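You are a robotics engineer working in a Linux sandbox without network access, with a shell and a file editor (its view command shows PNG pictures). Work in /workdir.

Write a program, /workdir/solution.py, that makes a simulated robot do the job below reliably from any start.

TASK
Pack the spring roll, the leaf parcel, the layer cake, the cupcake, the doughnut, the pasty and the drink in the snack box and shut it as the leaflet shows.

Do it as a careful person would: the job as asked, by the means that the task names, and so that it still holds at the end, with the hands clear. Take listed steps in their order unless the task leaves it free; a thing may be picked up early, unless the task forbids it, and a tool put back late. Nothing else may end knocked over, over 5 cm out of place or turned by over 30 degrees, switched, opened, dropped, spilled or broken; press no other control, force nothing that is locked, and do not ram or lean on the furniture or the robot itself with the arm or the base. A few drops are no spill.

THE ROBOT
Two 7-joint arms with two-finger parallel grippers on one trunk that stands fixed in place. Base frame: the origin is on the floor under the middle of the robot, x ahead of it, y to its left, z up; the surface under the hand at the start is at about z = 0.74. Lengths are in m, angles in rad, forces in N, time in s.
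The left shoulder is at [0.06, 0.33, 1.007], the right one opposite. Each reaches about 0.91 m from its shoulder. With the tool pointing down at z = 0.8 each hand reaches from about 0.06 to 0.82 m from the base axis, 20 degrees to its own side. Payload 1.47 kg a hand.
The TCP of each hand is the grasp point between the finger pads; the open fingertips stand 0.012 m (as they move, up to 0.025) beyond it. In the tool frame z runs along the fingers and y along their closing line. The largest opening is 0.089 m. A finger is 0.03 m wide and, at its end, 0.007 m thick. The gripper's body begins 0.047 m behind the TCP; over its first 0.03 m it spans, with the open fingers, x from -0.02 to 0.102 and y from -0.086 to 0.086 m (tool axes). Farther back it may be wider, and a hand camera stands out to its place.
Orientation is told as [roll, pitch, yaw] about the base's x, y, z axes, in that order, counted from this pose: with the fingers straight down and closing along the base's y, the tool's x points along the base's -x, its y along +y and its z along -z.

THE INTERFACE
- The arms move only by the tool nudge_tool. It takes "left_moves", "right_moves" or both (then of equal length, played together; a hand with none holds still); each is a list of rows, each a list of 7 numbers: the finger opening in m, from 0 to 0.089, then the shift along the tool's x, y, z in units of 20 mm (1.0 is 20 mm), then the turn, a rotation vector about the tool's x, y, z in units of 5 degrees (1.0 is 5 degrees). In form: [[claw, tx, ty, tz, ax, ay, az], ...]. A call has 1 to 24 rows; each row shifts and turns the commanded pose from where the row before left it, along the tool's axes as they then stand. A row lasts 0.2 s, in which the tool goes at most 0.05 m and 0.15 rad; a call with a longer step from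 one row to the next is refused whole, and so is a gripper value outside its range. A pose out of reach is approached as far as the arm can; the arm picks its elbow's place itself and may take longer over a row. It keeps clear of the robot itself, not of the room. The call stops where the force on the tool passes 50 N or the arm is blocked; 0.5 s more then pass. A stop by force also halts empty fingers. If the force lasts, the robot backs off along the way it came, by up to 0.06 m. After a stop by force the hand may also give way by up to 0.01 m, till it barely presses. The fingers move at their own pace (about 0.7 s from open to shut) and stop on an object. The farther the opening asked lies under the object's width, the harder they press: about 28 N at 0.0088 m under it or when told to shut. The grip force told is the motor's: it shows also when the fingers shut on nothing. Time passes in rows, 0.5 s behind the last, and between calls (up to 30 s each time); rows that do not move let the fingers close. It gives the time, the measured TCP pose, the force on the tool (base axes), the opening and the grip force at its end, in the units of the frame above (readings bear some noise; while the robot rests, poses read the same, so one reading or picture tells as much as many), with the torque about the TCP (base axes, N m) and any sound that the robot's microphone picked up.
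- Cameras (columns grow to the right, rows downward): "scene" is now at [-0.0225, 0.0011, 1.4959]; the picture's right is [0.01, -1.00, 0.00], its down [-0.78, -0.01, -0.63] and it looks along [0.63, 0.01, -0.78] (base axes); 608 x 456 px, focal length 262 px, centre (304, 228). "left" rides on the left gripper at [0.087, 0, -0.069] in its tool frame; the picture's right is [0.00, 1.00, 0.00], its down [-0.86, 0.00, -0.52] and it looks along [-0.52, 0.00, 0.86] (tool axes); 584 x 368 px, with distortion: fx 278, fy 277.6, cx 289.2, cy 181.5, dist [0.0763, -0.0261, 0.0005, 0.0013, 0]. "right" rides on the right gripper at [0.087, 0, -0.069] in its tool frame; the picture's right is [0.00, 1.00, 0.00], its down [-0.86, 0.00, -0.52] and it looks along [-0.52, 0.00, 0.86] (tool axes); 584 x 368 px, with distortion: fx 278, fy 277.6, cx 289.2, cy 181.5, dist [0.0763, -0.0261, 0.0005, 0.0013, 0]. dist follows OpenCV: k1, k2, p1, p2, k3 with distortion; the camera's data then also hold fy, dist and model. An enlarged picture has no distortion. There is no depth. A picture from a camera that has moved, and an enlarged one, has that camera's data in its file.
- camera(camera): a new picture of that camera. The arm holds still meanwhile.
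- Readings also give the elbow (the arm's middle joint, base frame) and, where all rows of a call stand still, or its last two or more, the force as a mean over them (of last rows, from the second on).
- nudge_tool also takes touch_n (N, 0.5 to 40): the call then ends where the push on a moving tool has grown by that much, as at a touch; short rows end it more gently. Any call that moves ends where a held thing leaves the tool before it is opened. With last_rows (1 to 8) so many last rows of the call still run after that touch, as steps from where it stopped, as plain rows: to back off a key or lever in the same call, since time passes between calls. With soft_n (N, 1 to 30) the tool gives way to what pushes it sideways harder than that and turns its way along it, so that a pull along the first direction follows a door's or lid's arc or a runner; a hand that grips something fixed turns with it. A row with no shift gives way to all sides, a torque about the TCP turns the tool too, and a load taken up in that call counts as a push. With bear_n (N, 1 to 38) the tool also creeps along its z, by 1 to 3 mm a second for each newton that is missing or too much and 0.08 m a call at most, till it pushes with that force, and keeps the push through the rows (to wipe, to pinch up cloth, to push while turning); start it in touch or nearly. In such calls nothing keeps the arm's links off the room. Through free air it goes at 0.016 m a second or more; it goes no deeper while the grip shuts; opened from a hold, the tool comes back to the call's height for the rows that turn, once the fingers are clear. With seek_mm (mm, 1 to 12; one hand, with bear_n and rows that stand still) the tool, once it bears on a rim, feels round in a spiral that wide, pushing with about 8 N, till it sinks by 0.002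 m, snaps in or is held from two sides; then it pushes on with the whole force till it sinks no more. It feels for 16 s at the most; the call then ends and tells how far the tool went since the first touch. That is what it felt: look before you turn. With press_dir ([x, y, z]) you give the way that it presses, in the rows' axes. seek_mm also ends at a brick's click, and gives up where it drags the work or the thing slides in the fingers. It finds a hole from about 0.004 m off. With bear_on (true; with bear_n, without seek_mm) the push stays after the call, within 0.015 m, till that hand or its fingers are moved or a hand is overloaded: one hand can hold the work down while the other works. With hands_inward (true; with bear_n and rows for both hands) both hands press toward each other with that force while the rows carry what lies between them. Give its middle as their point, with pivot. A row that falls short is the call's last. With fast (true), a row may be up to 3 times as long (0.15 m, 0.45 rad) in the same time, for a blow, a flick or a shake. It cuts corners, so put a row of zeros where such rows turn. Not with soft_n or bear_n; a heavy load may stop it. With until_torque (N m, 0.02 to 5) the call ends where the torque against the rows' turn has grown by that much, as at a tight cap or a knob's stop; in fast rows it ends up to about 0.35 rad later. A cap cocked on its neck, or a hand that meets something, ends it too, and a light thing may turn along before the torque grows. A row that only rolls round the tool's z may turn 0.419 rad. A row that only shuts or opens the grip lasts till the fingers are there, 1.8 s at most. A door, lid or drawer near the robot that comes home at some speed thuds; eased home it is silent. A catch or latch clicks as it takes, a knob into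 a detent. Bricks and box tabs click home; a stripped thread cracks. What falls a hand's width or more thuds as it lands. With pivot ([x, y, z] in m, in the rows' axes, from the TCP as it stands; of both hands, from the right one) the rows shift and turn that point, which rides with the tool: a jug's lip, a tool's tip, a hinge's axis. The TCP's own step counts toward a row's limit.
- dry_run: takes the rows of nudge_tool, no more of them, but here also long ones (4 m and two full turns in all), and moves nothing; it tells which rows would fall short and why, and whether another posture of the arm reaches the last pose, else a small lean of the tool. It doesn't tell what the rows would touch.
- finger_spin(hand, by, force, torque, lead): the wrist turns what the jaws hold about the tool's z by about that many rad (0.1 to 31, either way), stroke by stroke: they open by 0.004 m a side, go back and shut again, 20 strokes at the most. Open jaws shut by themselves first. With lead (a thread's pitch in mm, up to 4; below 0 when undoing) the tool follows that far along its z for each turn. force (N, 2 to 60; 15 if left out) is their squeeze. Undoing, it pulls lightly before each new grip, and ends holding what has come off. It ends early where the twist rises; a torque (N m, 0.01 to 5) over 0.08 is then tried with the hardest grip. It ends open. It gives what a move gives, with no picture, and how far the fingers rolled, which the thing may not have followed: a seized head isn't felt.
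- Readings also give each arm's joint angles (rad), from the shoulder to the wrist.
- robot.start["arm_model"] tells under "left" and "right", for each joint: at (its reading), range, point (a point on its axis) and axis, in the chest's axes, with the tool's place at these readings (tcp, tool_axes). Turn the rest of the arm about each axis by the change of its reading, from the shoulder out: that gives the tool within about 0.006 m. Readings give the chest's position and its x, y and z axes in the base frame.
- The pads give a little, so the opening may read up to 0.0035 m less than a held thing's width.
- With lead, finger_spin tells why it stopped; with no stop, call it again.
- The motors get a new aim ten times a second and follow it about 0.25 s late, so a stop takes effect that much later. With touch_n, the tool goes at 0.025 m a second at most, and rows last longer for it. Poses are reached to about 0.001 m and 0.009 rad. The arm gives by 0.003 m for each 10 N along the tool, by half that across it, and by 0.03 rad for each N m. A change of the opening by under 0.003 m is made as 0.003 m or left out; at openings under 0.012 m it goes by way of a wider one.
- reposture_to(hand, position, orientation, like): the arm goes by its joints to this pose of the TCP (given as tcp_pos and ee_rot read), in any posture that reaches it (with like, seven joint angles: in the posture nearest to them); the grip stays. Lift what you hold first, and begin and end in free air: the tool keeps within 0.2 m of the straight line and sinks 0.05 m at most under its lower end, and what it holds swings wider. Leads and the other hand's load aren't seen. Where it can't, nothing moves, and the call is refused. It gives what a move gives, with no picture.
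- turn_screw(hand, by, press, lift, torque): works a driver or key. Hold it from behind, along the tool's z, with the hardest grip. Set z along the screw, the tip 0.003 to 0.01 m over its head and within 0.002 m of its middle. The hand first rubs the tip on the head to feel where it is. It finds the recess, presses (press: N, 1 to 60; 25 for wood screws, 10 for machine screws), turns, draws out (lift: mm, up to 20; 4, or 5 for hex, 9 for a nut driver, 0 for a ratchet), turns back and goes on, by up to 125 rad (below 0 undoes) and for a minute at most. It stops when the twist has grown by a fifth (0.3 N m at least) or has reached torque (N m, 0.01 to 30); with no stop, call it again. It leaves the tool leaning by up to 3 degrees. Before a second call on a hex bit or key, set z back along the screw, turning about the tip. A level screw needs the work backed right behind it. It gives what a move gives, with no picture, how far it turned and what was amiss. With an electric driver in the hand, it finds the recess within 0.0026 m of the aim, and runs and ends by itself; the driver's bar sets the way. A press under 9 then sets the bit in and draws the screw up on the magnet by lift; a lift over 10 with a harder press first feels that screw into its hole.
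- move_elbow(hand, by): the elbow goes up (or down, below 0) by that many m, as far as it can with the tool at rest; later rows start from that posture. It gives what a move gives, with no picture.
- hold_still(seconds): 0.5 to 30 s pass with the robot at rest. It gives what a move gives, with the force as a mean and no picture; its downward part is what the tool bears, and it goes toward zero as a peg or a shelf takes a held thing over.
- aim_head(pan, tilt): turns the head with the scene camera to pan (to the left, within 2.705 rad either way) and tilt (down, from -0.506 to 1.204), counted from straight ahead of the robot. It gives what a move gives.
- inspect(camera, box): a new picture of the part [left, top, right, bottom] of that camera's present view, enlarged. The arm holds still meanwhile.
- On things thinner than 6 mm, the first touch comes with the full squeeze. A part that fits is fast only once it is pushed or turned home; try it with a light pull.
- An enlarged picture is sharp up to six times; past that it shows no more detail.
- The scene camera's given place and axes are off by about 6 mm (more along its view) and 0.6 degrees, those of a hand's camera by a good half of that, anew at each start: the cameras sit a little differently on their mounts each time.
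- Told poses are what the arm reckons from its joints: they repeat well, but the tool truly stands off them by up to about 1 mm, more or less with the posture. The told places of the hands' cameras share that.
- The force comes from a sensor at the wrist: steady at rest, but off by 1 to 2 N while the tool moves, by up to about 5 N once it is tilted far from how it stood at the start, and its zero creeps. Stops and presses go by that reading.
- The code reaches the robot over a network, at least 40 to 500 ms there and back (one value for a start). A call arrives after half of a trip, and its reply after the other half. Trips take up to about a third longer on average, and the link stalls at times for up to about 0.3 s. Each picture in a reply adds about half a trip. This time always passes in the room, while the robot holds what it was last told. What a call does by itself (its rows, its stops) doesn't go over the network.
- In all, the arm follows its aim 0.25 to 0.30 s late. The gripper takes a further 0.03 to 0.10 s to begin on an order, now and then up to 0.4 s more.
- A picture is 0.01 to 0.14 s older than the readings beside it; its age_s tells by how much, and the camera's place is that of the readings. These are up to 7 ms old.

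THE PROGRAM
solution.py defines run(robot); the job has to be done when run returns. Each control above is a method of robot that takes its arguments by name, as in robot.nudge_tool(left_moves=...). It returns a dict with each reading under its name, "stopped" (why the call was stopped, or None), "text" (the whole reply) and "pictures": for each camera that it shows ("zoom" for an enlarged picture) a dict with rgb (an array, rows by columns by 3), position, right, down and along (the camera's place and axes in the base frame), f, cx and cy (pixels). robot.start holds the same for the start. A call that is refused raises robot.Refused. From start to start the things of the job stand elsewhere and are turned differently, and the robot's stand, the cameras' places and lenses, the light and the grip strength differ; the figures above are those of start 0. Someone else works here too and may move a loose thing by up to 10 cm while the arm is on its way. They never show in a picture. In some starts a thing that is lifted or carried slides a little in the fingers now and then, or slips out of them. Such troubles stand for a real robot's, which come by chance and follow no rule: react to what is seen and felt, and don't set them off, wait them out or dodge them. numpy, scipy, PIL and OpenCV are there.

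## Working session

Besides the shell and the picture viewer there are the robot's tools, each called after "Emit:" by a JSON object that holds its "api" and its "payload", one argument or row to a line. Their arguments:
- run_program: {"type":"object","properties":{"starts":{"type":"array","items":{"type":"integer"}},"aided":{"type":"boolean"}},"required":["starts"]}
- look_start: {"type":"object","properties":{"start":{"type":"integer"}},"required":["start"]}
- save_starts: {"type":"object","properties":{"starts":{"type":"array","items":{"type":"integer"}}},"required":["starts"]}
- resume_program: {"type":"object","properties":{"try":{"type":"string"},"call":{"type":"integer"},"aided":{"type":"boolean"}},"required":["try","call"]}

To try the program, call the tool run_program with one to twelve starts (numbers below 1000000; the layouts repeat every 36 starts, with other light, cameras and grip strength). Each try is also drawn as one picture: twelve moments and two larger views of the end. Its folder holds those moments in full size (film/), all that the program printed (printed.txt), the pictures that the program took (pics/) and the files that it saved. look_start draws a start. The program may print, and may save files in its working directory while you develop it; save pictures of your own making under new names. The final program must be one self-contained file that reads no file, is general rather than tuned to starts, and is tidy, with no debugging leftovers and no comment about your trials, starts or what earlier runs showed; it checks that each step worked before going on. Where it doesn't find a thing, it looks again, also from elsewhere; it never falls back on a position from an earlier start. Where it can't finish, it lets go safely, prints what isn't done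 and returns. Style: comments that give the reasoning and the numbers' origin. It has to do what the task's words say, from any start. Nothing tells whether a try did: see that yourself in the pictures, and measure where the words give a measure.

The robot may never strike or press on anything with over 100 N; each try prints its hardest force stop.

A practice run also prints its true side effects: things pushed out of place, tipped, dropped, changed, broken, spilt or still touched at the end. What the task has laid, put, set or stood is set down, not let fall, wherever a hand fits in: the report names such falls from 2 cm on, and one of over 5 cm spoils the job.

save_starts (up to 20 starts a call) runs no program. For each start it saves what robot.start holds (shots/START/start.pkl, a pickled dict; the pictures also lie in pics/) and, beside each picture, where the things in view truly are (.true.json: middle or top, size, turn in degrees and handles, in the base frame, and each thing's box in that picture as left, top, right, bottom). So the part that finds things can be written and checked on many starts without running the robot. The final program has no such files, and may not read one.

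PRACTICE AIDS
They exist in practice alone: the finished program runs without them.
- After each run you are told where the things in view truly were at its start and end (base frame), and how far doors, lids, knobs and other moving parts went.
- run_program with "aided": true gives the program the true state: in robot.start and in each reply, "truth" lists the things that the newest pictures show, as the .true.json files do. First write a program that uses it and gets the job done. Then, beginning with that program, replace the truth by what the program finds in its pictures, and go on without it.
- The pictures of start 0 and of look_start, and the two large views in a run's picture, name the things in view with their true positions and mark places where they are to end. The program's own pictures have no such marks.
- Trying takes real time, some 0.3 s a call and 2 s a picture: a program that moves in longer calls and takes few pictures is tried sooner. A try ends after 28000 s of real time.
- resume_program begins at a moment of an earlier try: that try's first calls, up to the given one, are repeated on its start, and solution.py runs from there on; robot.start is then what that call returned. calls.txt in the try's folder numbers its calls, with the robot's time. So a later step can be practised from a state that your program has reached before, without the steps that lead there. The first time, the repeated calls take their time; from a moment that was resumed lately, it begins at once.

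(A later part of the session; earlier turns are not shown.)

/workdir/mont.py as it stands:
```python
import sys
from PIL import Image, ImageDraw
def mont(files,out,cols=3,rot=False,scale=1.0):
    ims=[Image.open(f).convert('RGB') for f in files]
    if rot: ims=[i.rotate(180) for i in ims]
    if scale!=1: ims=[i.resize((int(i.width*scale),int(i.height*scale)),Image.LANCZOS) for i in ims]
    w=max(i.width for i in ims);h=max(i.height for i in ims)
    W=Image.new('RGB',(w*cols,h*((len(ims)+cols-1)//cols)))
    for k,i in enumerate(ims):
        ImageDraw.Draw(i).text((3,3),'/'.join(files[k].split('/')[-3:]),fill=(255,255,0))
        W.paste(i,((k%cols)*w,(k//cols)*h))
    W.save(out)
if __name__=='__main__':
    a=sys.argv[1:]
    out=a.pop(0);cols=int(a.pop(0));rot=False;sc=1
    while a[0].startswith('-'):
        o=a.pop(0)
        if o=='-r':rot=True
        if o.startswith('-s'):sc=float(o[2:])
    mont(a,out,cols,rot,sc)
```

View /workdir/pics/a.png

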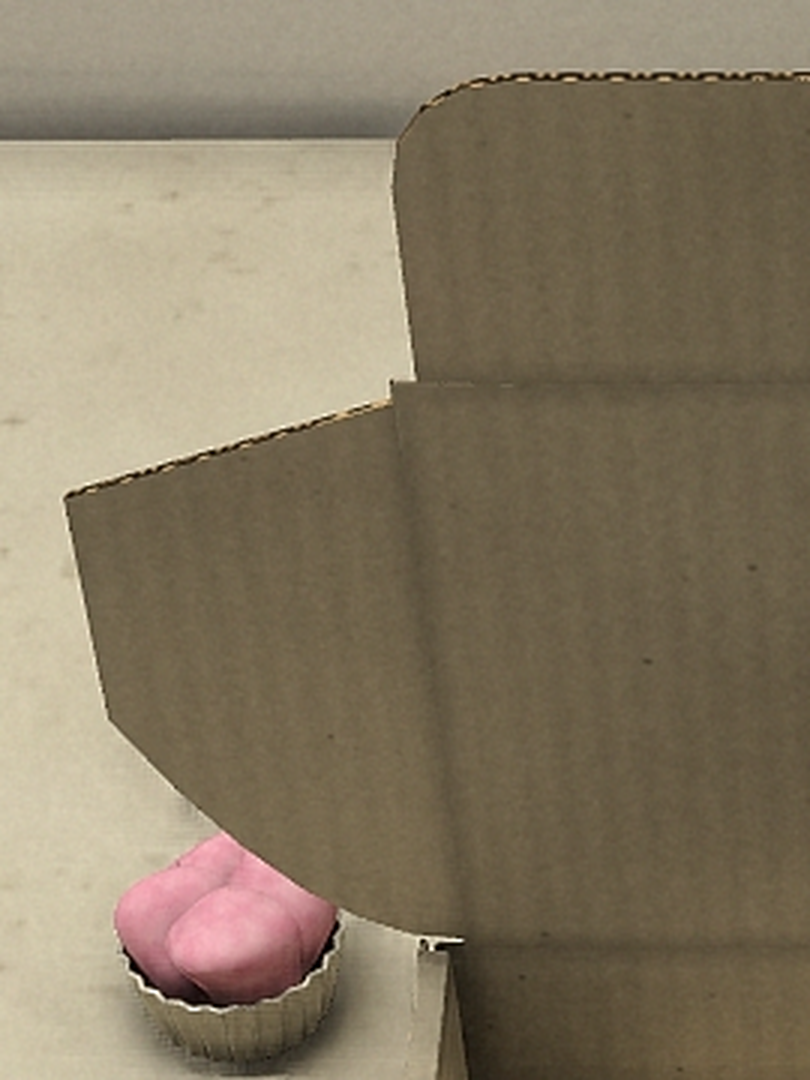

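```bash
cd /workdir; ls; ls dev runs; cat dev/lib1.py
```

```text
dev
mont.py
pics
runs
shots
solution.py
start0
tab.py
tab2.py
dev:
e1.py
e2.py
e3.py
e4.py
kin0.py
l0.pkl
l1.pkl
lay.py
lib0.py
lib1.py
v1.py
v2.py

runs:
003_start0
004_start0
005_start0
006_start0
007_start0
008_start0
009_start13
010_start3
import numpy as np, cv2, json, pickle
from scipy.spatial.transform import Rotation as Rot
R0=np.diag([-1.,1.,-1.])
D=np.pi/180
def rv(v): return Rot.from_rotvec(np.asarray(v,float)).as_matrix()
def ori(roll=0,pitch=0,yaw=0): return Rot.from_euler('xyz',[roll,pitch,yaw]).as_matrix()@R0
def rpy(R): return Rot.from_matrix(R@R0).as_euler('xyz')
def proj(p,X):
    d=np.array(X)-p['position']
    return p['cx']+p['f']*d@p['right']/(d@p['along']),p['cy']+p['f']*d@p['down']/(d@p['along'])
class Kin:
    def __init__(s,m,chest):
        s.at=np.array(m['at']); s.pt=np.array(m['point'])+chest; s.ax=np.array(m['axis']); s.ax/=np.linalg.norm(s.ax,axis=1)[:,None]
        s.tcp=np.array(m['tcp'])+chest; s.R=np.array(m['tool_axes']).T; s.lo,s.hi=np.array(m['range']).T
    def fk(s,q):
        R=np.eye(3); t=np.zeros(3); P=[];A=[]
        for i in range(7):
            P.append(R@s.pt[i]+t); A.append(R@s.ax[i])
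            Ri=rv(s.ax[i]*(q[i]-s.at[i])); t=t+R@(s.pt[i]-Ri@s.pt[i]); R=R@Ri
        return R@s.tcp+t,R@s.R,np.array(P),np.array(A)
    def step(s,q,p,R,W=np.ones(7),it=20):
        q=q.copy()
        for _ in range(it):
            x,Q,P,A=s.fk(q); e=np.r_[p-x,Rot.from_matrix(R@Q.T).as_rotvec()]
            if np.abs(e).max()<1e-5: break
            J=np.r_[np.cross(A,x-P).T,A.T]
            q+=W*(J.T@np.linalg.solve((J*W)@J.T+1e-6*np.eye(6),e))
        return q
    def posture(s,p,R,side,wrap=None):
        p=np.array(p,float); d=p-s.pt[0]; az=np.arctan2(d[1],d[0])
        q=np.array([az*s.ax[0][2],0.2,0,1.9,0,1.1,0.])
        x,Q=s.fk(q)[:2]
        z=np.cross(Q[:,2],R[:,2]); n=np.linalg.norm(z); a=z/max(n,1e-9)*np.arctan2(n,Q[:,2]@R[:,2])
        for t in np.linspace(0,1,12): q=s.step(q,x+(p-x)*t,rv(a*t)@Q)
        x,Q,P,A=s.fk(q); q[6]+=Rot.from_matrix(R@Q.T).as_rotvec()@A[6]; q[6]=(q[6]+np.pi)%(2*np.pi)-np.pi
        return q
class Bot:
    def __init__(s,robot):
        s.r=robot; s.last=robot.start; s.cmd={}; s.w={}; s.truth={}
        for h in('left','right'): s.sync(h); s.w[h]=min(0.089,s.last[h+'_width'])
        s.note(robot.start)
        s.K={h:Kin(robot.start['arm_model'][h],np.array(robot.start['chest position'])) for h in('left','right')} if 'arm_model' in robot.start else {h:Kin(AM[h],np.array([0,0,1.007])) for h in AM}
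    def meas(s,h): return np.array(s.last[h+'_tcp_pos']),ori(*s.last[h+'_ee_rot'])
    def sync(s,h): s.cmd[h]=s.meas(h)
    def note(s,r):
        if 'left_tcp_pos' in r: s.last=r
        for t in r.get('truth') or []: s.truth[t['name']]=t
        for l in r['text'].split('\n'):
            if any(k in l for k in('leant','stopped','sound','heard','short','reach')): print('   !!',l)
        return r
    def rows(s,h,way):
        p,R=s.cmd[h]; out=[]
        for (q,Q,w) in way:
            t=R.T@(q-p)/0.02; a=Rot.from_matrix(R.T@Q).as_rotvec()/(5*D)
            out.append([float(w)]+[float(x) for x in t]+[float(x) for x in a]); p,R=q,Q
        return out
    def line(s,h,p=None,R=None,w=None,n=None,step=0.04,ang=0.13,frm=None):
        p0,Q0=frm or s.cmd[h]
        p=p0 if p is None else np.array(p,float); R=Q0 if R is None else R; w=s.w[h] if w is None else w
        a=Rot.from_matrix(Q0.T@R).as_rotvec()
        n=n or max(1,int(np.ceil(max(np.linalg.norm(p-p0)/step,np.linalg.norm(a)/ang))))
        return [(p0+(p-p0)*k/n,Q0@rv(a*k/n),w) for k in range(1,n+1)]
    def play(s,ways,**kw):
        n=max(len(v) for v in ways.values())
        ways={h:v+[v[-1]]*(n-len(v)) for h,v in ways.items()}
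        for i in range(0,n,24):
            a={h+'_moves':s.rows(h,v[i:i+24]) for h,v in ways.items()}
            r=s.note(s.r.nudge_tool(**a,**kw))
            for h,v in ways.items():
                q,Q,w=v[i:i+24][-1]; s.cmd[h]=(q,Q); s.w[h]=w
                if r['stopped'] or 'out of reach' in r['text']: s.sync(h)
            if r['stopped'] or 'out of reach' in r['text']: break
        return r
    def go(s,h,p=None,R=None,w=None,n=None,step=0.04,ang=0.13,**kw):
        return s.play({h:s.line(h,p,R,w,n,step,ang)},**kw)
    def grip(s,h,w,n=1): return s.go(h,w=w,n=n)
    def repose(s,h,p,R,like=None):
        kw={} if like is None else {'like':[float(x) for x in like]}
        r=s.note(s.r.reposture_to(hand=h,position=[float(x) for x in p],orientation=[float(x) for x in rpy(R)],**kw))
        if r['stopped']: s.sync(h)
        else: s.cmd[h]=(np.array(p,float),R)
        return r
    def jump(s,h,p,R): return s.repose(h,p,R,np.clip(s.K[h].posture(p,R,h),-3,3))
    def cam(s,c): return s.note(s.r.camera(camera=c))['pictures'][c]
    def zoom(s,c,pic,X,half):
        u,v=proj(pic,X); H,W=pic['rgb'].shape[:2]; hw=half*W/H
        u=np.clip(u,hw,W-hw); v=np.clip(v,half,H-half)
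        return s.note(s.r.inspect(camera=c,box=[int(u-hw),int(v-half),int(u+hw),int(v+half)]))['pictures']['zoom']
    def st(s,h,tag=''):
        l=s.last; print(tag,h,'t',l['t'],'p',l[h+'_tcp_pos'],'cmd',np.round(s.cmd[h][0],4),'rot',l[h+'_ee_rot'],'F',l[h+'_force'],'w',l[h+'_width'],'g',l[h+'_finger_force'],'q',l[h+'_joint angles'])
AM={'left': {'at': [0.6154, -0.26424, -0.42394, 2.26038, -0.11694, 1.12539, -2.88468], 'range': [[-3.05433, 3.05433], [-2.02458, 2.05949], [-3.05433, 3.05433], [-0.05236, 3.15905], [-3.05433, 3.05433], [-1.65806, 3.10669], [-3.05433, 3.05433]], 'point': [[0.06, 0.33, 0.0], [0.06, 0.33, 0.0], [-0.0025, 0.3742, 0.2828], [0.0477, 0.3651, 0.2953], [0.3811, 0.2873, 0.2174], [0.3811, 0.2873, 0.2174], [0.4547, 0.2679, 0.1204]], 'axis': [[0.0, 0.0, -1.0], [0.5773, 0.8165, 0.0], [0.2133, -0.1508, -0.9653], [0.202, 0.9735, -0.1074], [-0.8732, 0.2287, 0.4304], [0.2524, 0.9676, -0.0021], [0.0001, 0.0021, 1.0]], 'slides': [False, False, False, False, False, False, False], 'tcp': [0.4546, 0.2676, -0.0294], 'tool_axes': [[-1.0, -0.0017, 0.0001], [-0.0017, 1.0, -0.0021], [-0.0001, -0.0021, -1.0]]}, 'right': {'at': [0.79186, -0.24644, -0.12025, 2.04378, -0.02985, 1.34286, -2.45934], 'range': [[-3.05433, 3.05433], [-2.02458, 2.05949], [-3.05433, 3.05433], [-0.05236, 3.15905], [-3.05433, 3.05433], [-1.65806, 3.10669], [-3.05433, 3.05433]], 'point': [[0.06, -0.33, 0.0], [0.06, -0.33, 0.0], [0.0098, -0.3809, 0.2842], [0.0498, -0.3493, 0.2969], [0.3239, -0.1298, 0.2948], [0.3239, -0.1298, 0.2948], [0.3829, -0.0819, 0.1978]], 'axis': [[0.0, 0.0, 1.0], [-0.7116, 0.7026, 0.0], [-0.1714, -0.1736, 0.9698], [-0.6247, 0.7803, 0.0293], [0.7562, 0.6139, -0.2262], [-0.6302, 0.7764, 0.0001], [-0.0002, 0.0, -1.0]], 'slides': [False, False, False, False, False, False, False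], 'tcp': [0.3828, -0.0819, 0.048], 'tool_axes': [[-1.0, 0.0004, 0.0002], [0.0004, 1.0, 0.0], [-0.0002, 0.0, -1.0]]}}
def frame(z,y):
    z=np.array(z,float); z/=np.linalg.norm(z); y=np.array(y,float); y-=z*(y@z); y/=np.linalg.norm(y)
    return np.c_[np.cross(y,z),y,z]
def tip(w): return np.interp(w,[0,0.03,0.045,0.06,0.075,0.089],[0.024,0.0248,0.0233,0.0208,0.017,0.012])
def angs(b,tag,cams=('scene',)):
    for k in list(b.truth):
        if 'now' in b.truth[k]: del b.truth[k]
    for c in cams: b.cam(c)
    g=lambda n:b.truth.get('snack box '+n,{}).get('now')
    print(tag,'lid',g('lid'),'flap',g('tuck flap'),'LW',g('left lid wing'),'RW',g('right lid wing'),'front',g('front wall'),'back',g('back wall'),'box',b.truth['snack box']['centre'],b.truth['snack box']['yaw'],b.truth['snack box']['tilt'],'F',b.last['left_force'],b.last['right_force'])
```

View /workdir/start0/pics/000_scene.png

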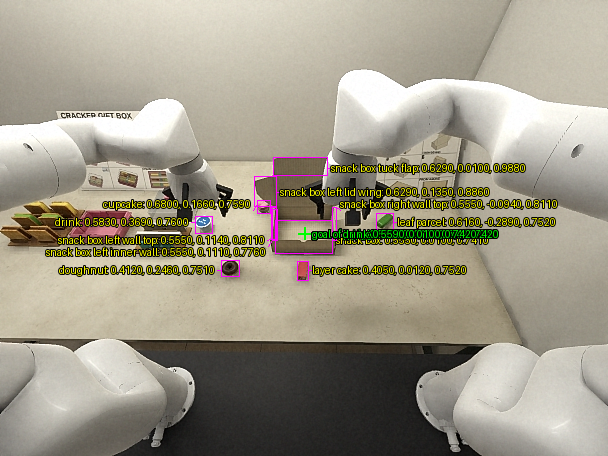

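```bash
cd /workdir; ls pics runs/003_start0 runs/003_start0/pics runs/004_start0/pics runs/010_start3 runs/010_start3/pics | head -150; cat shots/3/pics/000_scene.true.json | head -c 5000
```

```text
pics:
a.png
b.png
sheet0.png
sheet1.png
sheet2.png

runs/003_start0:
calls.txt
film
film.png
pics
printed.txt
solution.py

runs/003_start0/pics:
000_left.json
000_left.png
000_right.json
000_right.png
000_scene.json
000_scene.png
005_scene.json
005_scene.png
006_zoom.json
006_zoom.png
007_zoom.json
007_zoom.png
009_right.json
009_right.png

runs/004_start0/pics:
000_left.json
000_left.png
000_right.json
000_right.png
000_scene.json
000_scene.png
004_right.json
004_right.png
006_zoom.json
006_zoom.png
007_zoom.json
007_zoom.png
008_zoom.json
008_zoom.png
009_zoom.json
009_zoom.png
010_zoom.json
010_zoom.png
011_zoom.json
011_zoom.png
012_zoom.json
012_zoom.png
014_zoom.json
014_zoom.png
017_scene.json
017_scene.png
018_zoom.json
018_zoom.png
019_zoom.json
019_zoom.png
020_zoom.json
020_zoom.png
021_zoom.json
021_zoom.png
024_left.json
024_left.png
026_left.json
026_left.png
029_left.json
029_left.png

runs/010_start3:
calls.txt
film
film.png
items.pkl
pics
printed.txt
solution.py

runs/010_start3/pics:
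000_left.json
000_left.png
000_right.json
000_right.png
000_scene.json
000_scene.png
003_left.json
003_left.png
004_zoom.json
004_zoom.png
007_left.json
007_left.png
008_zoom.json
008_zoom.png
010_left.json
010_left.png
011_zoom.json
011_zoom.png
014_left.json
014_left.png
015_zoom.json
015_zoom.png
017_left.json
017_left.png
018_zoom.json
018_zoom.png
022_left.json
022_left.png
023_zoom.json
023_zoom.png
025_left.json
025_left.png
026_zoom.json
026_zoom.png
030_right.json
030_right.png
031_zoom.json
031_zoom.png
033_right.json
033_right.png
034_zoom.json
034_zoom.png
037_right.json
037_right.png
038_zoom.json
038_zoom.png
040_right.json
040_right.png
041_zoom.json
041_zoom.png
045_right.json
045_right.png
046_zoom.json
046_zoom.png
{"time_s": 0.0, "things": [{"name": "spring roll", "centre": [0.439, -0.244, 0.753], "size": [0.078, 0.032, 0.026], "yaw": 163.0, "tilt": 0, "foot_top_z": [0.74, 0.766], "box": [376, 275, 389, 302]}, {"name": "snack box inside", "top": [0.559, 0.01, 0.742], "size": [0.172, 0.121], "yaw": -90.0}, {"name": "leaf parcel", "centre": [0.667, -0.141, 0.752], "size": [0.07, 0.03, 0.025], "yaw": 176.0, "tilt": 0, "foot_top_z": [0.74, 0.765], "box": [331, 221, 341, 240]}, {"name": "layer cake", "centre": [0.727, 0.093, 0.752], "size": [0.056, 0.03, 0.024], "yaw": -35.0, "tilt": 0, "foot_top_z": [0.74, 0.764]}, {"name": "cupcake", "centre": [0.365, 0.112, 0.759], "size": [0.048, 0.048, 0.038], "yaw": -37.0, "tilt": 0, "foot_top_z": [0.74, 0.778], "box": [244, 308, 263, 329]}, {"name": "doughnut", "centre": [0.529, 0.208, 0.751], "size": [0.054, 0.054, 0.021], "yaw": -18.0, "tilt": 0, "foot_top_z": [0.74, 0.761], "box": [215, 262, 234, 278]}, {"name": "pasty", "centre": [0.44, 0.302, 0.75], "size": [0.072, 0.032, 0.021], "yaw": 110.0, "tilt": 0, "foot_top_z":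 [0.74, 0.761], "box": [172, 290, 200, 305]}, {"name": "drink", "centre": [0.615, 0.259, 0.76], "size": [0.055, 0.055, 0.04], "yaw": 166.0, "tilt": 0, "foot_top_z": [0.74, 0.78], "box": [200, 236, 219, 255]}, {"name": "snack box", "centre": [0.555, 0.01, 0.741], "size": [0.211, 0.147, 0.002], "yaw": -90.0, "tilt": 0, "foot_top_z": [0.74, 0.742], "box": [255, 242, 324, 284]}, {"name": "snack box left lid wing", "centre": [0.628, 0.135, 0.886], "handles": [[0.628, 0.162, 0.902]], "moves": "turns", "axis": [0.0, 0.0, 1.0], "pivot": [0.628, 0.108, 0.883], "now": 0.0, "shut_open": [90.0, 0.0], "box": [230, 195, 258, 230]}, {"name": "snack box left wall top", "centre": [0.555, 0.114, 0.811], "moves": "turns", "axis": [1.0, 0.0, 0.0], "pivot": [0.555, 0.116, 0.811], "now": 90.0, "shut_open": [90.0, 0.0], "box": [252, 231, 257, 269]}, {"name": "snack box left front ear", "centre": [0.515, 0.114, 0.774], "handles": [[0.543, 0.114, 0.771]], "moves": "turns", "axis": [0.0, 0.0, -1.0], "pivot": [0.481, 0.114, 0.776], "now": 89.6, "shut_open": [90.0, 0.0]}, {"name": "snack box right lid wing", "centre": [0.629, -0.114, 0.886], "handles": [[0.629, -0.141, 0.902]], "moves": "turns", "axis": [0.0, 0.0, -1.0], "pivot": [0.629, -0.087, 0.883], "now": 0.0, "shut_open": [90.0, 0.0], "box": [322, 192, 342, 227]}, {"name": "snack box tuck flap", "centre": [0.629, 0.01, 0.988], "handles": [[0.629, 0.01, 1.012]], "moves": "turns", "axis": [0.0, -1.0, 0.0], "pivot": [0.629, 0.01, 0.956], "now": 0.0, "shut_open": [90.0, 0.0], "box": [251, 172, 322, 194]}, {"name": "snack box left outer wall", "centre": [0.555, 0.116, 0.776], "moves": "turns", "axis": [1.0, 0.0, 0.0], "pivot": [0.555, 0.116, 0.741], "now": 89.6, "shut_open": [90.0, 0.0]}, {"name": "snack box left inner wall", "centre": [0.555, 0.111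, 0.776], "handles": [[0.555, 0.111, 0.75]], "moves": "turns", "axis": [1.0, 0.0, 0.0], "pivot": [0.555, 0.112, 0.811], "now": 90.0, "shut_open": [90.0, 0.0], "box": [254, 234, 259, 269]}]}
```

```bash
cd /workdir; cat dev/e3.py; echo ------; cat dev/e4.py; cat tab2.py; python3 tab2.py | head -60
```

```text
def run(robot):
    b=Bot(robot)
    B=np.array([0.555,0.01,0.74])
    def wing(th,r=0.05,tau=40*D,w=0.0,s=1):
        C=B+[0.074,0.0975*s,0.175]
        o=np.array([-np.sin(th*D),s*np.cos(th*D),0]); n=np.array([s*np.cos(th*D),np.sin(th*D),0])
        return C+o*r,frame(-o*np.sin(tau)-[0,0,np.cos(tau)],n),w
    b.go('right',[0.42,-0.28,1.05],ori())
    p,R,_=wing(0,0.11,s=-1); b.jump('right',p,R); b.go('right',wing(0,s=-1)[0],w=0.03); b.grip('right',0.0)
    p,R,_=wing(0,0.11)
    b.jump('left',p,R); b.st('left')
    b.go('left',wing(0)[0],w=0.03); b.grip('left',0.0); angs(b,'gripped'); b.st('left')
    cur=0
    for th in [10,30,60,90,115]:
        b.play({'left':[wing(t) for t in np.linspace(cur,th,10)]}); r=b.note(robot.hold_still(seconds=1)); print('T',r['left_ft_torque'],r['right_ft_torque']); angs(b,'held %d'%th)
        b.grip('left',0.05);  r=b.note(robot.hold_still(seconds=1)); print('T',r['left_ft_torque'],r['right_ft_torque']); b.go('left',wing(th,0.11)[0]); angs(b,'free')
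        if th>80: b.note(robot.hold_still(seconds=20)); angs(b,'free 20s',('scene','left'))
        cur=b.truth['snack box left lid wing']['now']
        b.go('left',*wing(cur,0.11)[:2])
        if th<115: b.go('left',wing(cur)[0]); b.grip('left',0.0)
    b.go('left',[0.5,0.15,1.08],ori(yaw=0))
    def flap(th,r=0.05,w=0.0):
        C=B+[0.074,0.04,0.216]
        o=np.array([-np.sin(th*D),0,np.cos(th*D)]); n=np.array([np.cos(th*D),0,np.sin(th*D)])
        return C+o*r,frame(-o*0.8+[0,-0.6,0],n),w
    p,R,_=flap(0,0.11); b.jump('left',p,R); b.st('left')
    b.go('left',flap(0)[0],w=0.03); b.grip('left',0.0); cur=0
    for th in [10,30,60,90]:
        b.play({'left':[flap(t) for t in np.linspace(cur,th,10)]}); r=b.note(robot.hold_still(seconds=1)); print('T',r['left_ft_torque'],r['right_ft_torque']); angs(b,'held %d'%th); b.st('left')
        b.grip('left',0.05);  r=b.note(robot.hold_still(seconds=1)); print('T',r['left_ft_torque'],r['right_ft_torque']); b.go('left',flap(th,0.11)[0]); angs(b,'free',('scene','left'))
        cur=b.truth['snack box tuck flap']['now']
        b.go('left',*flap(cur,0.11)[:2])
        if th<90: b.go('left',flap(cur)[0]); b.grip('left',0.0)
------
def run(robot):
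    b=Bot(robot); out=[]
    b.go('right',[0.42,-0.28,1.05],ori())
    for h,name in [('left','cupcake'),('left','doughnut'),('left','pasty'),('left','drink'),('right','spring roll'),('right','leaf parcel'),('right','layer cake')]:
        c=np.array(b.truth[name]['centre']); s=1 if h=='left' else -1
        if name=='spring roll': b.jump('left',[0.45,0.25,1.05],ori(yaw=0.3))
        for R,d in [(ori(yaw=0.5*s),0.22),(ori(pitch=-0.55,yaw=0.2*s),0.24)]:
            al=R@np.array([-0.52,0,0.86]); p=c-al*d-R@np.array([0.087,0,-0.069])
            try: b.jump(h,p+[0,0,0.02],R)
            except robot.Refused as e: print(name,e); continue
            pic=b.cam(h); z=b.zoom(h,pic,c,50); out.append((name,pic,z,dict(b.truth[name])))
    pickle.dump(out,open('items.pkl','wb'))
import json,pickle
import numpy as np
N=['spring roll','leaf parcel','layer cake','cupcake','doughnut','pasty','drink']
for s in range(36):
    th={}
    for c in ['scene','left','right']:
        for t in json.load(open(f'shots/{s}/pics/000_{c}.true.json'))['things']: th[t['name']]=t
    b=th['snack box']
    print(s,b['centre'][:2],b['yaw'],' '.join(f"{n[:4]}({th[n]['centre'][0]:.2f},{th[n]['centre'][1]:.2f},{th[n]['yaw']:.0f})" if n in th else n[:4]+'?' for n in N), th.get('divider rack',{}).get('centre',''))
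0 [0.555, 0.01] -90.0 spri? leaf(0.62,-0.29,133) laye(0.41,0.01,-6) cupc(0.68,0.17,106) doug(0.41,0.25,123) past(0.77,0.18,-172) drin(0.58,0.37,-113) 
1 [0.555, -0.04] -90.0 spri(0.43,-0.18,71) leaf? laye(0.61,-0.26,-161) cupc(0.64,0.12,105) doug? past(0.41,-0.00,-65) drin(0.48,0.20,30) 
2 [0.555, -0.09] -90.0 spri(0.52,-0.29,-30) leaf(0.43,-0.07,-166) laye(0.63,-0.40,-159) cupc(0.34,-0.13,-97) doug(0.72,0.03,-19) past(0.70,-0.19,-94) drin(0.48,0.10,152) 
3 [0.555, 0.01] -90.0 spri(0.44,-0.24,163) leaf(0.67,-0.14,176) laye(0.73,0.09,-35) cupc(0.36,0.11,-37) doug(0.53,0.21,-18) past(0.44,0.30,110) drin(0.61,0.26,166) 
4 [0.605, 0.01] -90.0 spri(0.43,-0.07,-108) leaf(0.73,-0.27,-3) laye? cupc(0.91,0.24,-101) doug(0.53,0.26,50) past(0.41,0.19,115) drin(0.79,0.18,14) 
5 [0.555, 0.01] -90.0 spri(0.31,-0.08,-122) leaf(0.65,-0.15,27) laye(0.53,-0.19,-103) cupc(0.56,0.36,19) doug(0.44,0.21,57) past? drin(0.81,0.26,5) 
6 [0.555, 0.01] -90.0 spri(0.51,-0.15,-135) leaf(0.72,-0.12,3) laye(0.61,-0.27,2) cupc(0.56,0.19,-110) doug(0.39,0.04,-113) past(0.39,0.15,132) drin? 
7 [0.555, 0.06] -90.0 spri(0.41,-0.12,26) leaf(0.55,-0.15,174) laye? cupc(0.39,0.15,48) doug(0.48,0.34,77) past(0.80,0.25,93) drin(0.66,0.34,-170) 
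8 [0.605, -0.04] -90.0 spri(0.76,-0.34,179) leaf(0.72,-0.20,141) laye(0.45,-0.10,-39) cupc(0.47,0.02,-128) doug(0.40,0.26,100) past(0.66,0.15,168) drin(0.61,0.30,10) 
9 [0.555, 0.01] -90.0 spri(0.60,-0.17,-64) leaf(0.58,-0.31,2) laye(0.39,0.01,143) cupc(0.72,-0.09,43) doug(0.70,0.33,45) past(0.53,0.26,-66) drin? 
10 [0.605, -0.04] -90.0 spri(0.68,-0.23,-31) leaf(0.55,-0.24,134) laye? cupc(0.51,0.32,37) doug(0.77,0.13,86) past(0.63,0.15,-42) drin(0.88,0.17,-145) 
11 [0.555, 0.01] -90.0 spri(0.65,-0.16,-1) leaf? laye(0.45,-0.19,73) cupc(0.52,0.25,90) doug(0.66,0.29,175) past? drin(0.70,0.11,-176) 
12 [0.555, -0.04] -90.0 spri(0.68,-0.13,-74) leaf(0.63,-0.26,156) laye(0.40,-0.07,-6) cupc(0.67,0.19,178) doug(0.49,0.17,-44) past(0.45,0.28,20) drin? 
13 [0.555, -0.04] -90.0 spri(0.37,-0.18,52) leaf(0.33,-0.30,-12) laye(0.57,-0.24,-27) cupc(0.60,0.13,-55) doug(0.71,0.12,-118) past(0.51,0.17,-20) drin(0.75,0.29,67) 
14 [0.605, -0.04] -90.0 spri(0.56,-0.22,-157) leaf? laye(0.77,0.09,-167) cupc(0.42,-0.02,-90) doug(0.53,0.23,73) past(0.53,0.14,13) drin(0.71,0.18,-148) 
15 [0.605, 0.06] -90.0 spri(0.67,-0.12,126) leaf(0.52,-0.12,-34) laye(0.74,-0.16,-98) cupc? doug(0.53,0.33,-4) past(0.77,0.20,155) drin(0.82,0.31,-59) [0.575, 0.555, 0.75]
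16 [0.555, -0.04] -90.0 spri? leaf(0.42,-0.21,-145) laye(0.63,-0.32,-144) cupc(0.71,0.08,96) doug(0.81,0.12,-142) past(0.55,0.20,-22) drin(0.38,0.25,-5) 
17 [0.605, 0.01] -90.0 spri? leaf(0.70,0.17,72) laye(0.67,-0.18,-63) cupc(0.45,0.13,-69) doug(0.90,0.26,-36) past(0.55,0.33,-155) drin(0.69,0.32,99) 
18 [0.555, -0.04] -90.0 spri(0.38,-0.31,142) leaf(0.46,-0.22,-89) laye(0.56,-0.21,78) cupc(0.63,0.23,-165) doug(0.79,0.08,145) past(0.73,0.30,129) drin? 
19 [0.555, 0.01] -90.0 spri(0.44,0.10,122) leaf(0.57,-0.29,-22) laye? cupc(0.51,0.22,179) doug? past(0.85,0.21,-54) drin(0.64,0.29,-9) 
20 [0.555, -0.04] -90.0 spri(0.33,-0.24,37) leaf(0.42,-0.04,-108) laye(0.57,-0.36,65) cupc? doug(0.55,0.16,3) past(0.51,0.30,-91) drin(0.67,0.23,-164) 
21 [0.605, 0.06] -90.0 spri(0.45,-0.12,139) leaf? laye(0.64,-0.30,-4) cupc(0.78,0.41,85) doug(0.84,0.18,-33) past(0.69,0.29,-79) drin(0.57,0.36,-75) 
22 [0.555, -0.14] -90.0 spri? leaf(0.46,-0.37,-28) laye(0.59,-0.38,-174) cupc(0.48,0.18,-116) doug(0.74,0.14,175) past(0.47,0.02,-144) drin(0.61,0.05,-114) 
23 [0.605, -0.09] -90.0 spri(0.55,-0.26,-168) leaf? laye(0.45,-0.04,-36) cupc(0.62,0.26,25) doug(0.64,0.17,2) past(0.47,0.17,70) drin(0.81,0.10,123) 
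24 [0.605, -0.14] -90.0 spri(0.56,-0.33,12) leaf(0.74,-0.06,169) laye(0.50,-0.47,177) cupc(0.45,-0.11,-7) doug(0.58,0.10,-103) past? drin(0.71,0.06,123) 
25 [0.555, -0.09] -90.0 spri(0.35,-0.21,108) leaf(0.65,-0.26,-11) laye(0.61,-0.42,-145) cupc(0.57,0.20,-163) doug? past? drin(0.75,0.20,91) 
26 [0.605, 0.01] -90.0 spri(0.55,-0.18,121) leaf(0.68,-0.19,14) laye(0.46,-0.14,57) cupc(0.54,0.26,-156) doug(0.74,0.14,-40) past(0.82,0.34,95) drin? 
27 [0.605, 0.01] -90.0 spri? leaf(0.75,-0.24,79) laye(0.37,-0.14,-91) cupc(0.73,0.30,123) doug(0.74,0.19,178) past(0.41,0.05,-148) drin(0.50,0.28,-103) 
28 [0.605, -0.14] -90.0 spri? leaf(0.70,-0.35,-98) laye(0.55,-0.33,147) cupc(0.61,0.20,88) doug(0.55,0.08,-170) past(0.77,-0.03,-150) drin(0.81,0.06,-126) [0.575, 0.355, 0.75]
29 [0.555, 0.01] -90.0 spri(0.54,-0.29,93) leaf(0.50,-0.13,-159) laye(0.62,-0.16,157) cupc(0.51,0.24,-55) doug(0.74,0.12,-6) past? drin(0.74,0.30,-63) 
30 [0.605, 0.01] -90.0 spri(0.54,-0.19,-15) leaf(0.61,-0.28,-18) laye? cupc(0.65,0.37,68) doug(0.47,0.18,-113) past(0.70,0.18,-150) drin(0.64,0.27,-161) 
31 [0.555, -0.04] -90.0 spri(0.40,0.01,-59) leaf(0.70,-0.18,-138) laye(0.62,-0.20,32) cupc(0.54,0.13,121) doug? past(0.40,0.25,-2) drin(0.55,0.21,-96) 
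32 [0.605, -0.09] -90.0 spri(0.45,-0.26,-128) leaf(0.65,-0.34,146) laye(0.77,-0.22,-164) cupc(0.70,0.14,-176) doug(0.73,0.04,64) past(0.39,0.04,52) drin(0.62,0.19,115) 
33 [0.555, -0.14] -90.0 spri(0.55,-0.41,68) leaf(0.66,-0.32,-122) laye? cupc(0.58,0.12,-72) doug? past(0.39,-0.02,176) drin(0.82,0.02,-5) 
34 [0.605, -0.14] -90.0 spri(0.45,-0.34,-26) leaf(0.68,-0.32,-143) laye? cupc(0.47,-0.19,119) doug(0.47,0.11,-54) past(0.57,0.10,45) drin(0.79,0.05,10) 
35 [0.555, 0.01] -90.0 spri(0.62,-0.17,-63) leaf(0.46,-0.30,-136) laye(0.69,-0.18,76) cupc? doug(0.42,0.06,-8) past(0.77,0.26,-27) drin(0.48,0.26,26) 
```

```bash
cd /workdir; python3 mont.py pics/a.png 3 runs/004_start0/pics/00{4_right,6_zoom,7_zoom,8_zoom,9_zoom}.png runs/004_start0/pics/01{0,1,2,4}_zoom.png; cat dev/lay.py | head -80
```

```text
import numpy as np, sys, pickle, time
from scipy.optimize import minimize
from scipy.spatial.transform import Rotation as Rot
def tipd(w): return np.interp(w,[0,0.03,0.045,0.06,0.075,0.089],[0.024,0.0248,0.0233,0.0208,0.017,0.012])
def seg(a,b,d=0.006):
    a=np.array(a,float);b=np.array(b,float); return np.linspace(a,b,max(2,int(np.linalg.norm(b-a)/d)+1))
def hand(w):
    h=w/2;t=tipd(w); a=np.interp(w,[0,0.03,0.045,0.06,0.075,0.089],[0.85,0.585,0.45,0.305,0.155,0])
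    ey=0.035+0.053*np.cos(a)-0.021*np.sin(a); ez=-0.091+0.053*np.sin(a)+0.021*np.cos(a)
    F=[];P=[]
    for s in(1,-1):
        for x in(1,-1):
            F+=[seg([x*.016,s*(h+.007),t],[x*.016,s*(h+.007),t-.03]),seg([x*.011,s*(h+.0135),t-.01],[x*.011,s*(h+.02),t-.03])]
            P+=[seg([x*.015,s*(h+.018),t-.042],[x*.012,s*(h+.031),t-.056],.004),seg([x*.012,s*(h+.031),t-.056],[x*.008,s*ey,ez],.004)]
            P+=[seg([x*.031,s*.042,-.046],[x*.031,s*.042,-.15],.05),seg([x*.02,s*.053,-.046],[x*.02,s*.053,-.15],.05)]
        F+=[seg([-.016,s*(h+.007),t],[.016,s*(h+.007),t]),seg([-.005,s*(h+.0135),t-.01],[.005,s*(h+.0135),t-.01])]
        P+=[[[-.061,s*.02,-.084],[-.061,s*.02,-.122],[.097,s*.013,-.067],[.11,s*.013,-.089],[.075,s*.013,-.08]]]
    th=np.linspace(0,6.28,12); P+=[np.c_[.045*np.cos(th),.045*np.sin(th),th*0-.2]]
    F=np.vstack(F); return F,np.vstack(P+[F])
# name: half length, half width, plan radius, height, top radius, tip height, grip width
IT=[('roll',.039,.016,.010,.026,.010,.009,.032),('leaf',.035,.015,.007,.025,.007,.010,.030),('cake',.028,.015,.001,.024,.001,.010,.030),
    ('cupcake',.024,.024,.024,.038,.012,.012,.048),('doughnut',.027,.027,.027,.021,.0105,.006,.054),('pasty',.036,.016,.010,.021,.010,.005,.032),('drink',.0275,.0275,.0275,.040,.002,.030,.055)]
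H=[hand(i[7]+.006) for i in IT]
def outline(i,r=None):
    a,b,c=i[1:4]
    if r: a=b=c=r
    th=np.linspace(0,2*np.pi,28,endpoint=False)+.1; p=np.c_[np.sign(np.cos(th))*(a-c)+c*np.cos(th),np.sign(np.sin(th))*(b-c)+c*np.sin(th)]
    return np.vstack([p]+[seg([-a+c,s*b],[a-c,s*b],.012) for s in(1,-1) if a>b])
OL=[outline(i) for i in IT]; OLD=outline(IT[6],.023)
def sd2(i,x,P):
    c,s=np.cos(x[:,2:3]),np.sin(x[:,2:3]); du=P[...,0]-x[:,0:1]; dv=P[...,1]-x[:,1:2]
    a=np.abs(c*du+s*dv)-(i[1]-i[3]); b=np.abs(-s*du+c*dv)-(i[2]-i[3])
    return np.hypot(np.maximum(a,0),np.maximum(b,0))+np.minimum(np.maximum(a,b),0)-i[3]
def comb(d,z,r=0):
    d=d+r;z=z+r
    return np.hypot(np.maximum(d,0),np.maximum(z,0))+np.minimum(np.maximum(d,z),0)-r
def clear(X,pushed,slack):
    out=[];names=[]
    for k,i in enumerate(IT):
        x=X[:,k]; c,s=np.cos(x[:,2:3]),np.sin(x[:,2:3])
        tr=lambda o:np.dstack([x[:,0:1]+c*o[:,0]-s*o[:,1],x[:,1:2]+s*o[:,0]+c*o[:,1]])
        O=tr(OL[k])
        out+=[(O[...,0]+.0565).min(1)+slack+.004,(.0645-O[...,0]).min(1)+min(slack,.004)+.004,(.086-np.abs(O[...,1])).min(1)+slack+.004]; names+=[i[0]+' front',i[0]+' back',i[0]+' side']
        for j in range(k):
            out.append(sd2(IT[j],X[:,j],tr(OLD) if k==6 and j!=3 else O).min(1)); names.append(i[0]+'-'+IT[j][0])
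        if k in pushed: continue
        R=(Rot.from_rotvec(np.c_[x[:,4],x[:,5],x[:,0]*0])*Rot.from_euler('z',x[:,2])).as_matrix()@np.diag([-1.,1,-1])
        F,P=H[k]; T=np.c_[x[:,0]-c[:,0]*x[:,3]*.05,x[:,1]-s[:,0]*x[:,3]*.05,x[:,0]*0]
        w=i[7]+.006; t=tipd(w); T=T-R[:,:,2]*t+[0,0,i[6]]
        P=np.einsum('bij,nj->bni',R,P)+T[:,None]; F=np.einsum('bij,nj->bni',R,F)+T[:,None]
        u,v,z=P[...,0],P[...,1],P[...,2]
        out+=[comb(u+.073,z-.069).min(1),comb(.1-np.abs(v),z-.069).min(1),(.073-u).min(1),F[...,2].min(1)+.001]; names+=[i[0]+n for n in(' hand-front',' hand-side',' hand-lid',' floor')]
        for j in range(k):
            out.append(comb(sd2(IT[j],X[:,j],F),F[...,2]-IT[j][4],IT[j][5]).min(1)); names.append(i[0]+' finger-'+IT[j][0])
    return np.array(out).T,names
def solve(x0,pushed,slack,tilt,shift):
    bd=[]
    for k,i in enumerate(IT):
        sh=shift*(i[1]-.014)/.05 if i[1]>i[2] else 0
        bd+=[(-1.2,1.2),(-1.6,1.6),(None,None),(-sh,sh),(-tilt,tilt),(-tilt,tilt)]
    sc=np.tile([.05,.05,1,1,1,1],7); x=x0
    for beta in(150,600,2000):
        def f(x):
            X=np.vstack([x,x+np.eye(42)*1e-5])*sc; c=clear(X.reshape(-1,7,6),pushed,slack)[0]; m=c.min(1)
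            y=(np.log(np.exp(-beta*(c-m[:,None])).sum(1))/beta-m)*100
            return y[0],(y[1:]-y[0])/1e-5
        x=minimize(f,x,jac=True,bounds=bd,method='L-BFGS-B',options=dict(maxiter=35 if beta<1000 else 60)).x
        m=clear((x*sc).reshape(1,7,6),pushed,slack)[0].min()
        if beta==600 and m<-.003: break
    return m,(x*sc).reshape(7,6)
if __name__=='__main__':
    pushed=eval(sys.argv[1]); slack=float(sys.argv[2]); tilt=float(sys.argv[3]); shift=float(sys.argv[4]); T=float(sys.argv[5]); res=[]; t0=time.time()
    rng=np.random.default_rng()
    while time.time()-t0<T:
        x=np.c_[rng.uniform(-.8,.8,7),rng.uniform(-1.2,1.2,7),rng.uniform(-1.6,1.6,7),np.zeros((7,3))]
        if res and rng.random()<.5:
            y=res[rng.integers(min(5,len(res)))][1]/[.05,.05,1,1,1,1]; a,b=rng.choice(7,2,replace=False); y[[a,b],:2]=y[[b,a],:2]; y[[a,b],2]=x[[a,b],2]; x=y
        elif pushed: x[0,:3]=[1,.8,1.57]; x[1,:3]=[1,-.8,1.57]; x[2:,0]-=.3
        res.append(solve(x.ravel(),pushed,slack,tilt,shift)); res.sort(key=lambda r:-r[0])
    pickle.dump(res,open(sys.argv[6],'wb')); np.set_printoptions(precision=3,suppress=True)
```

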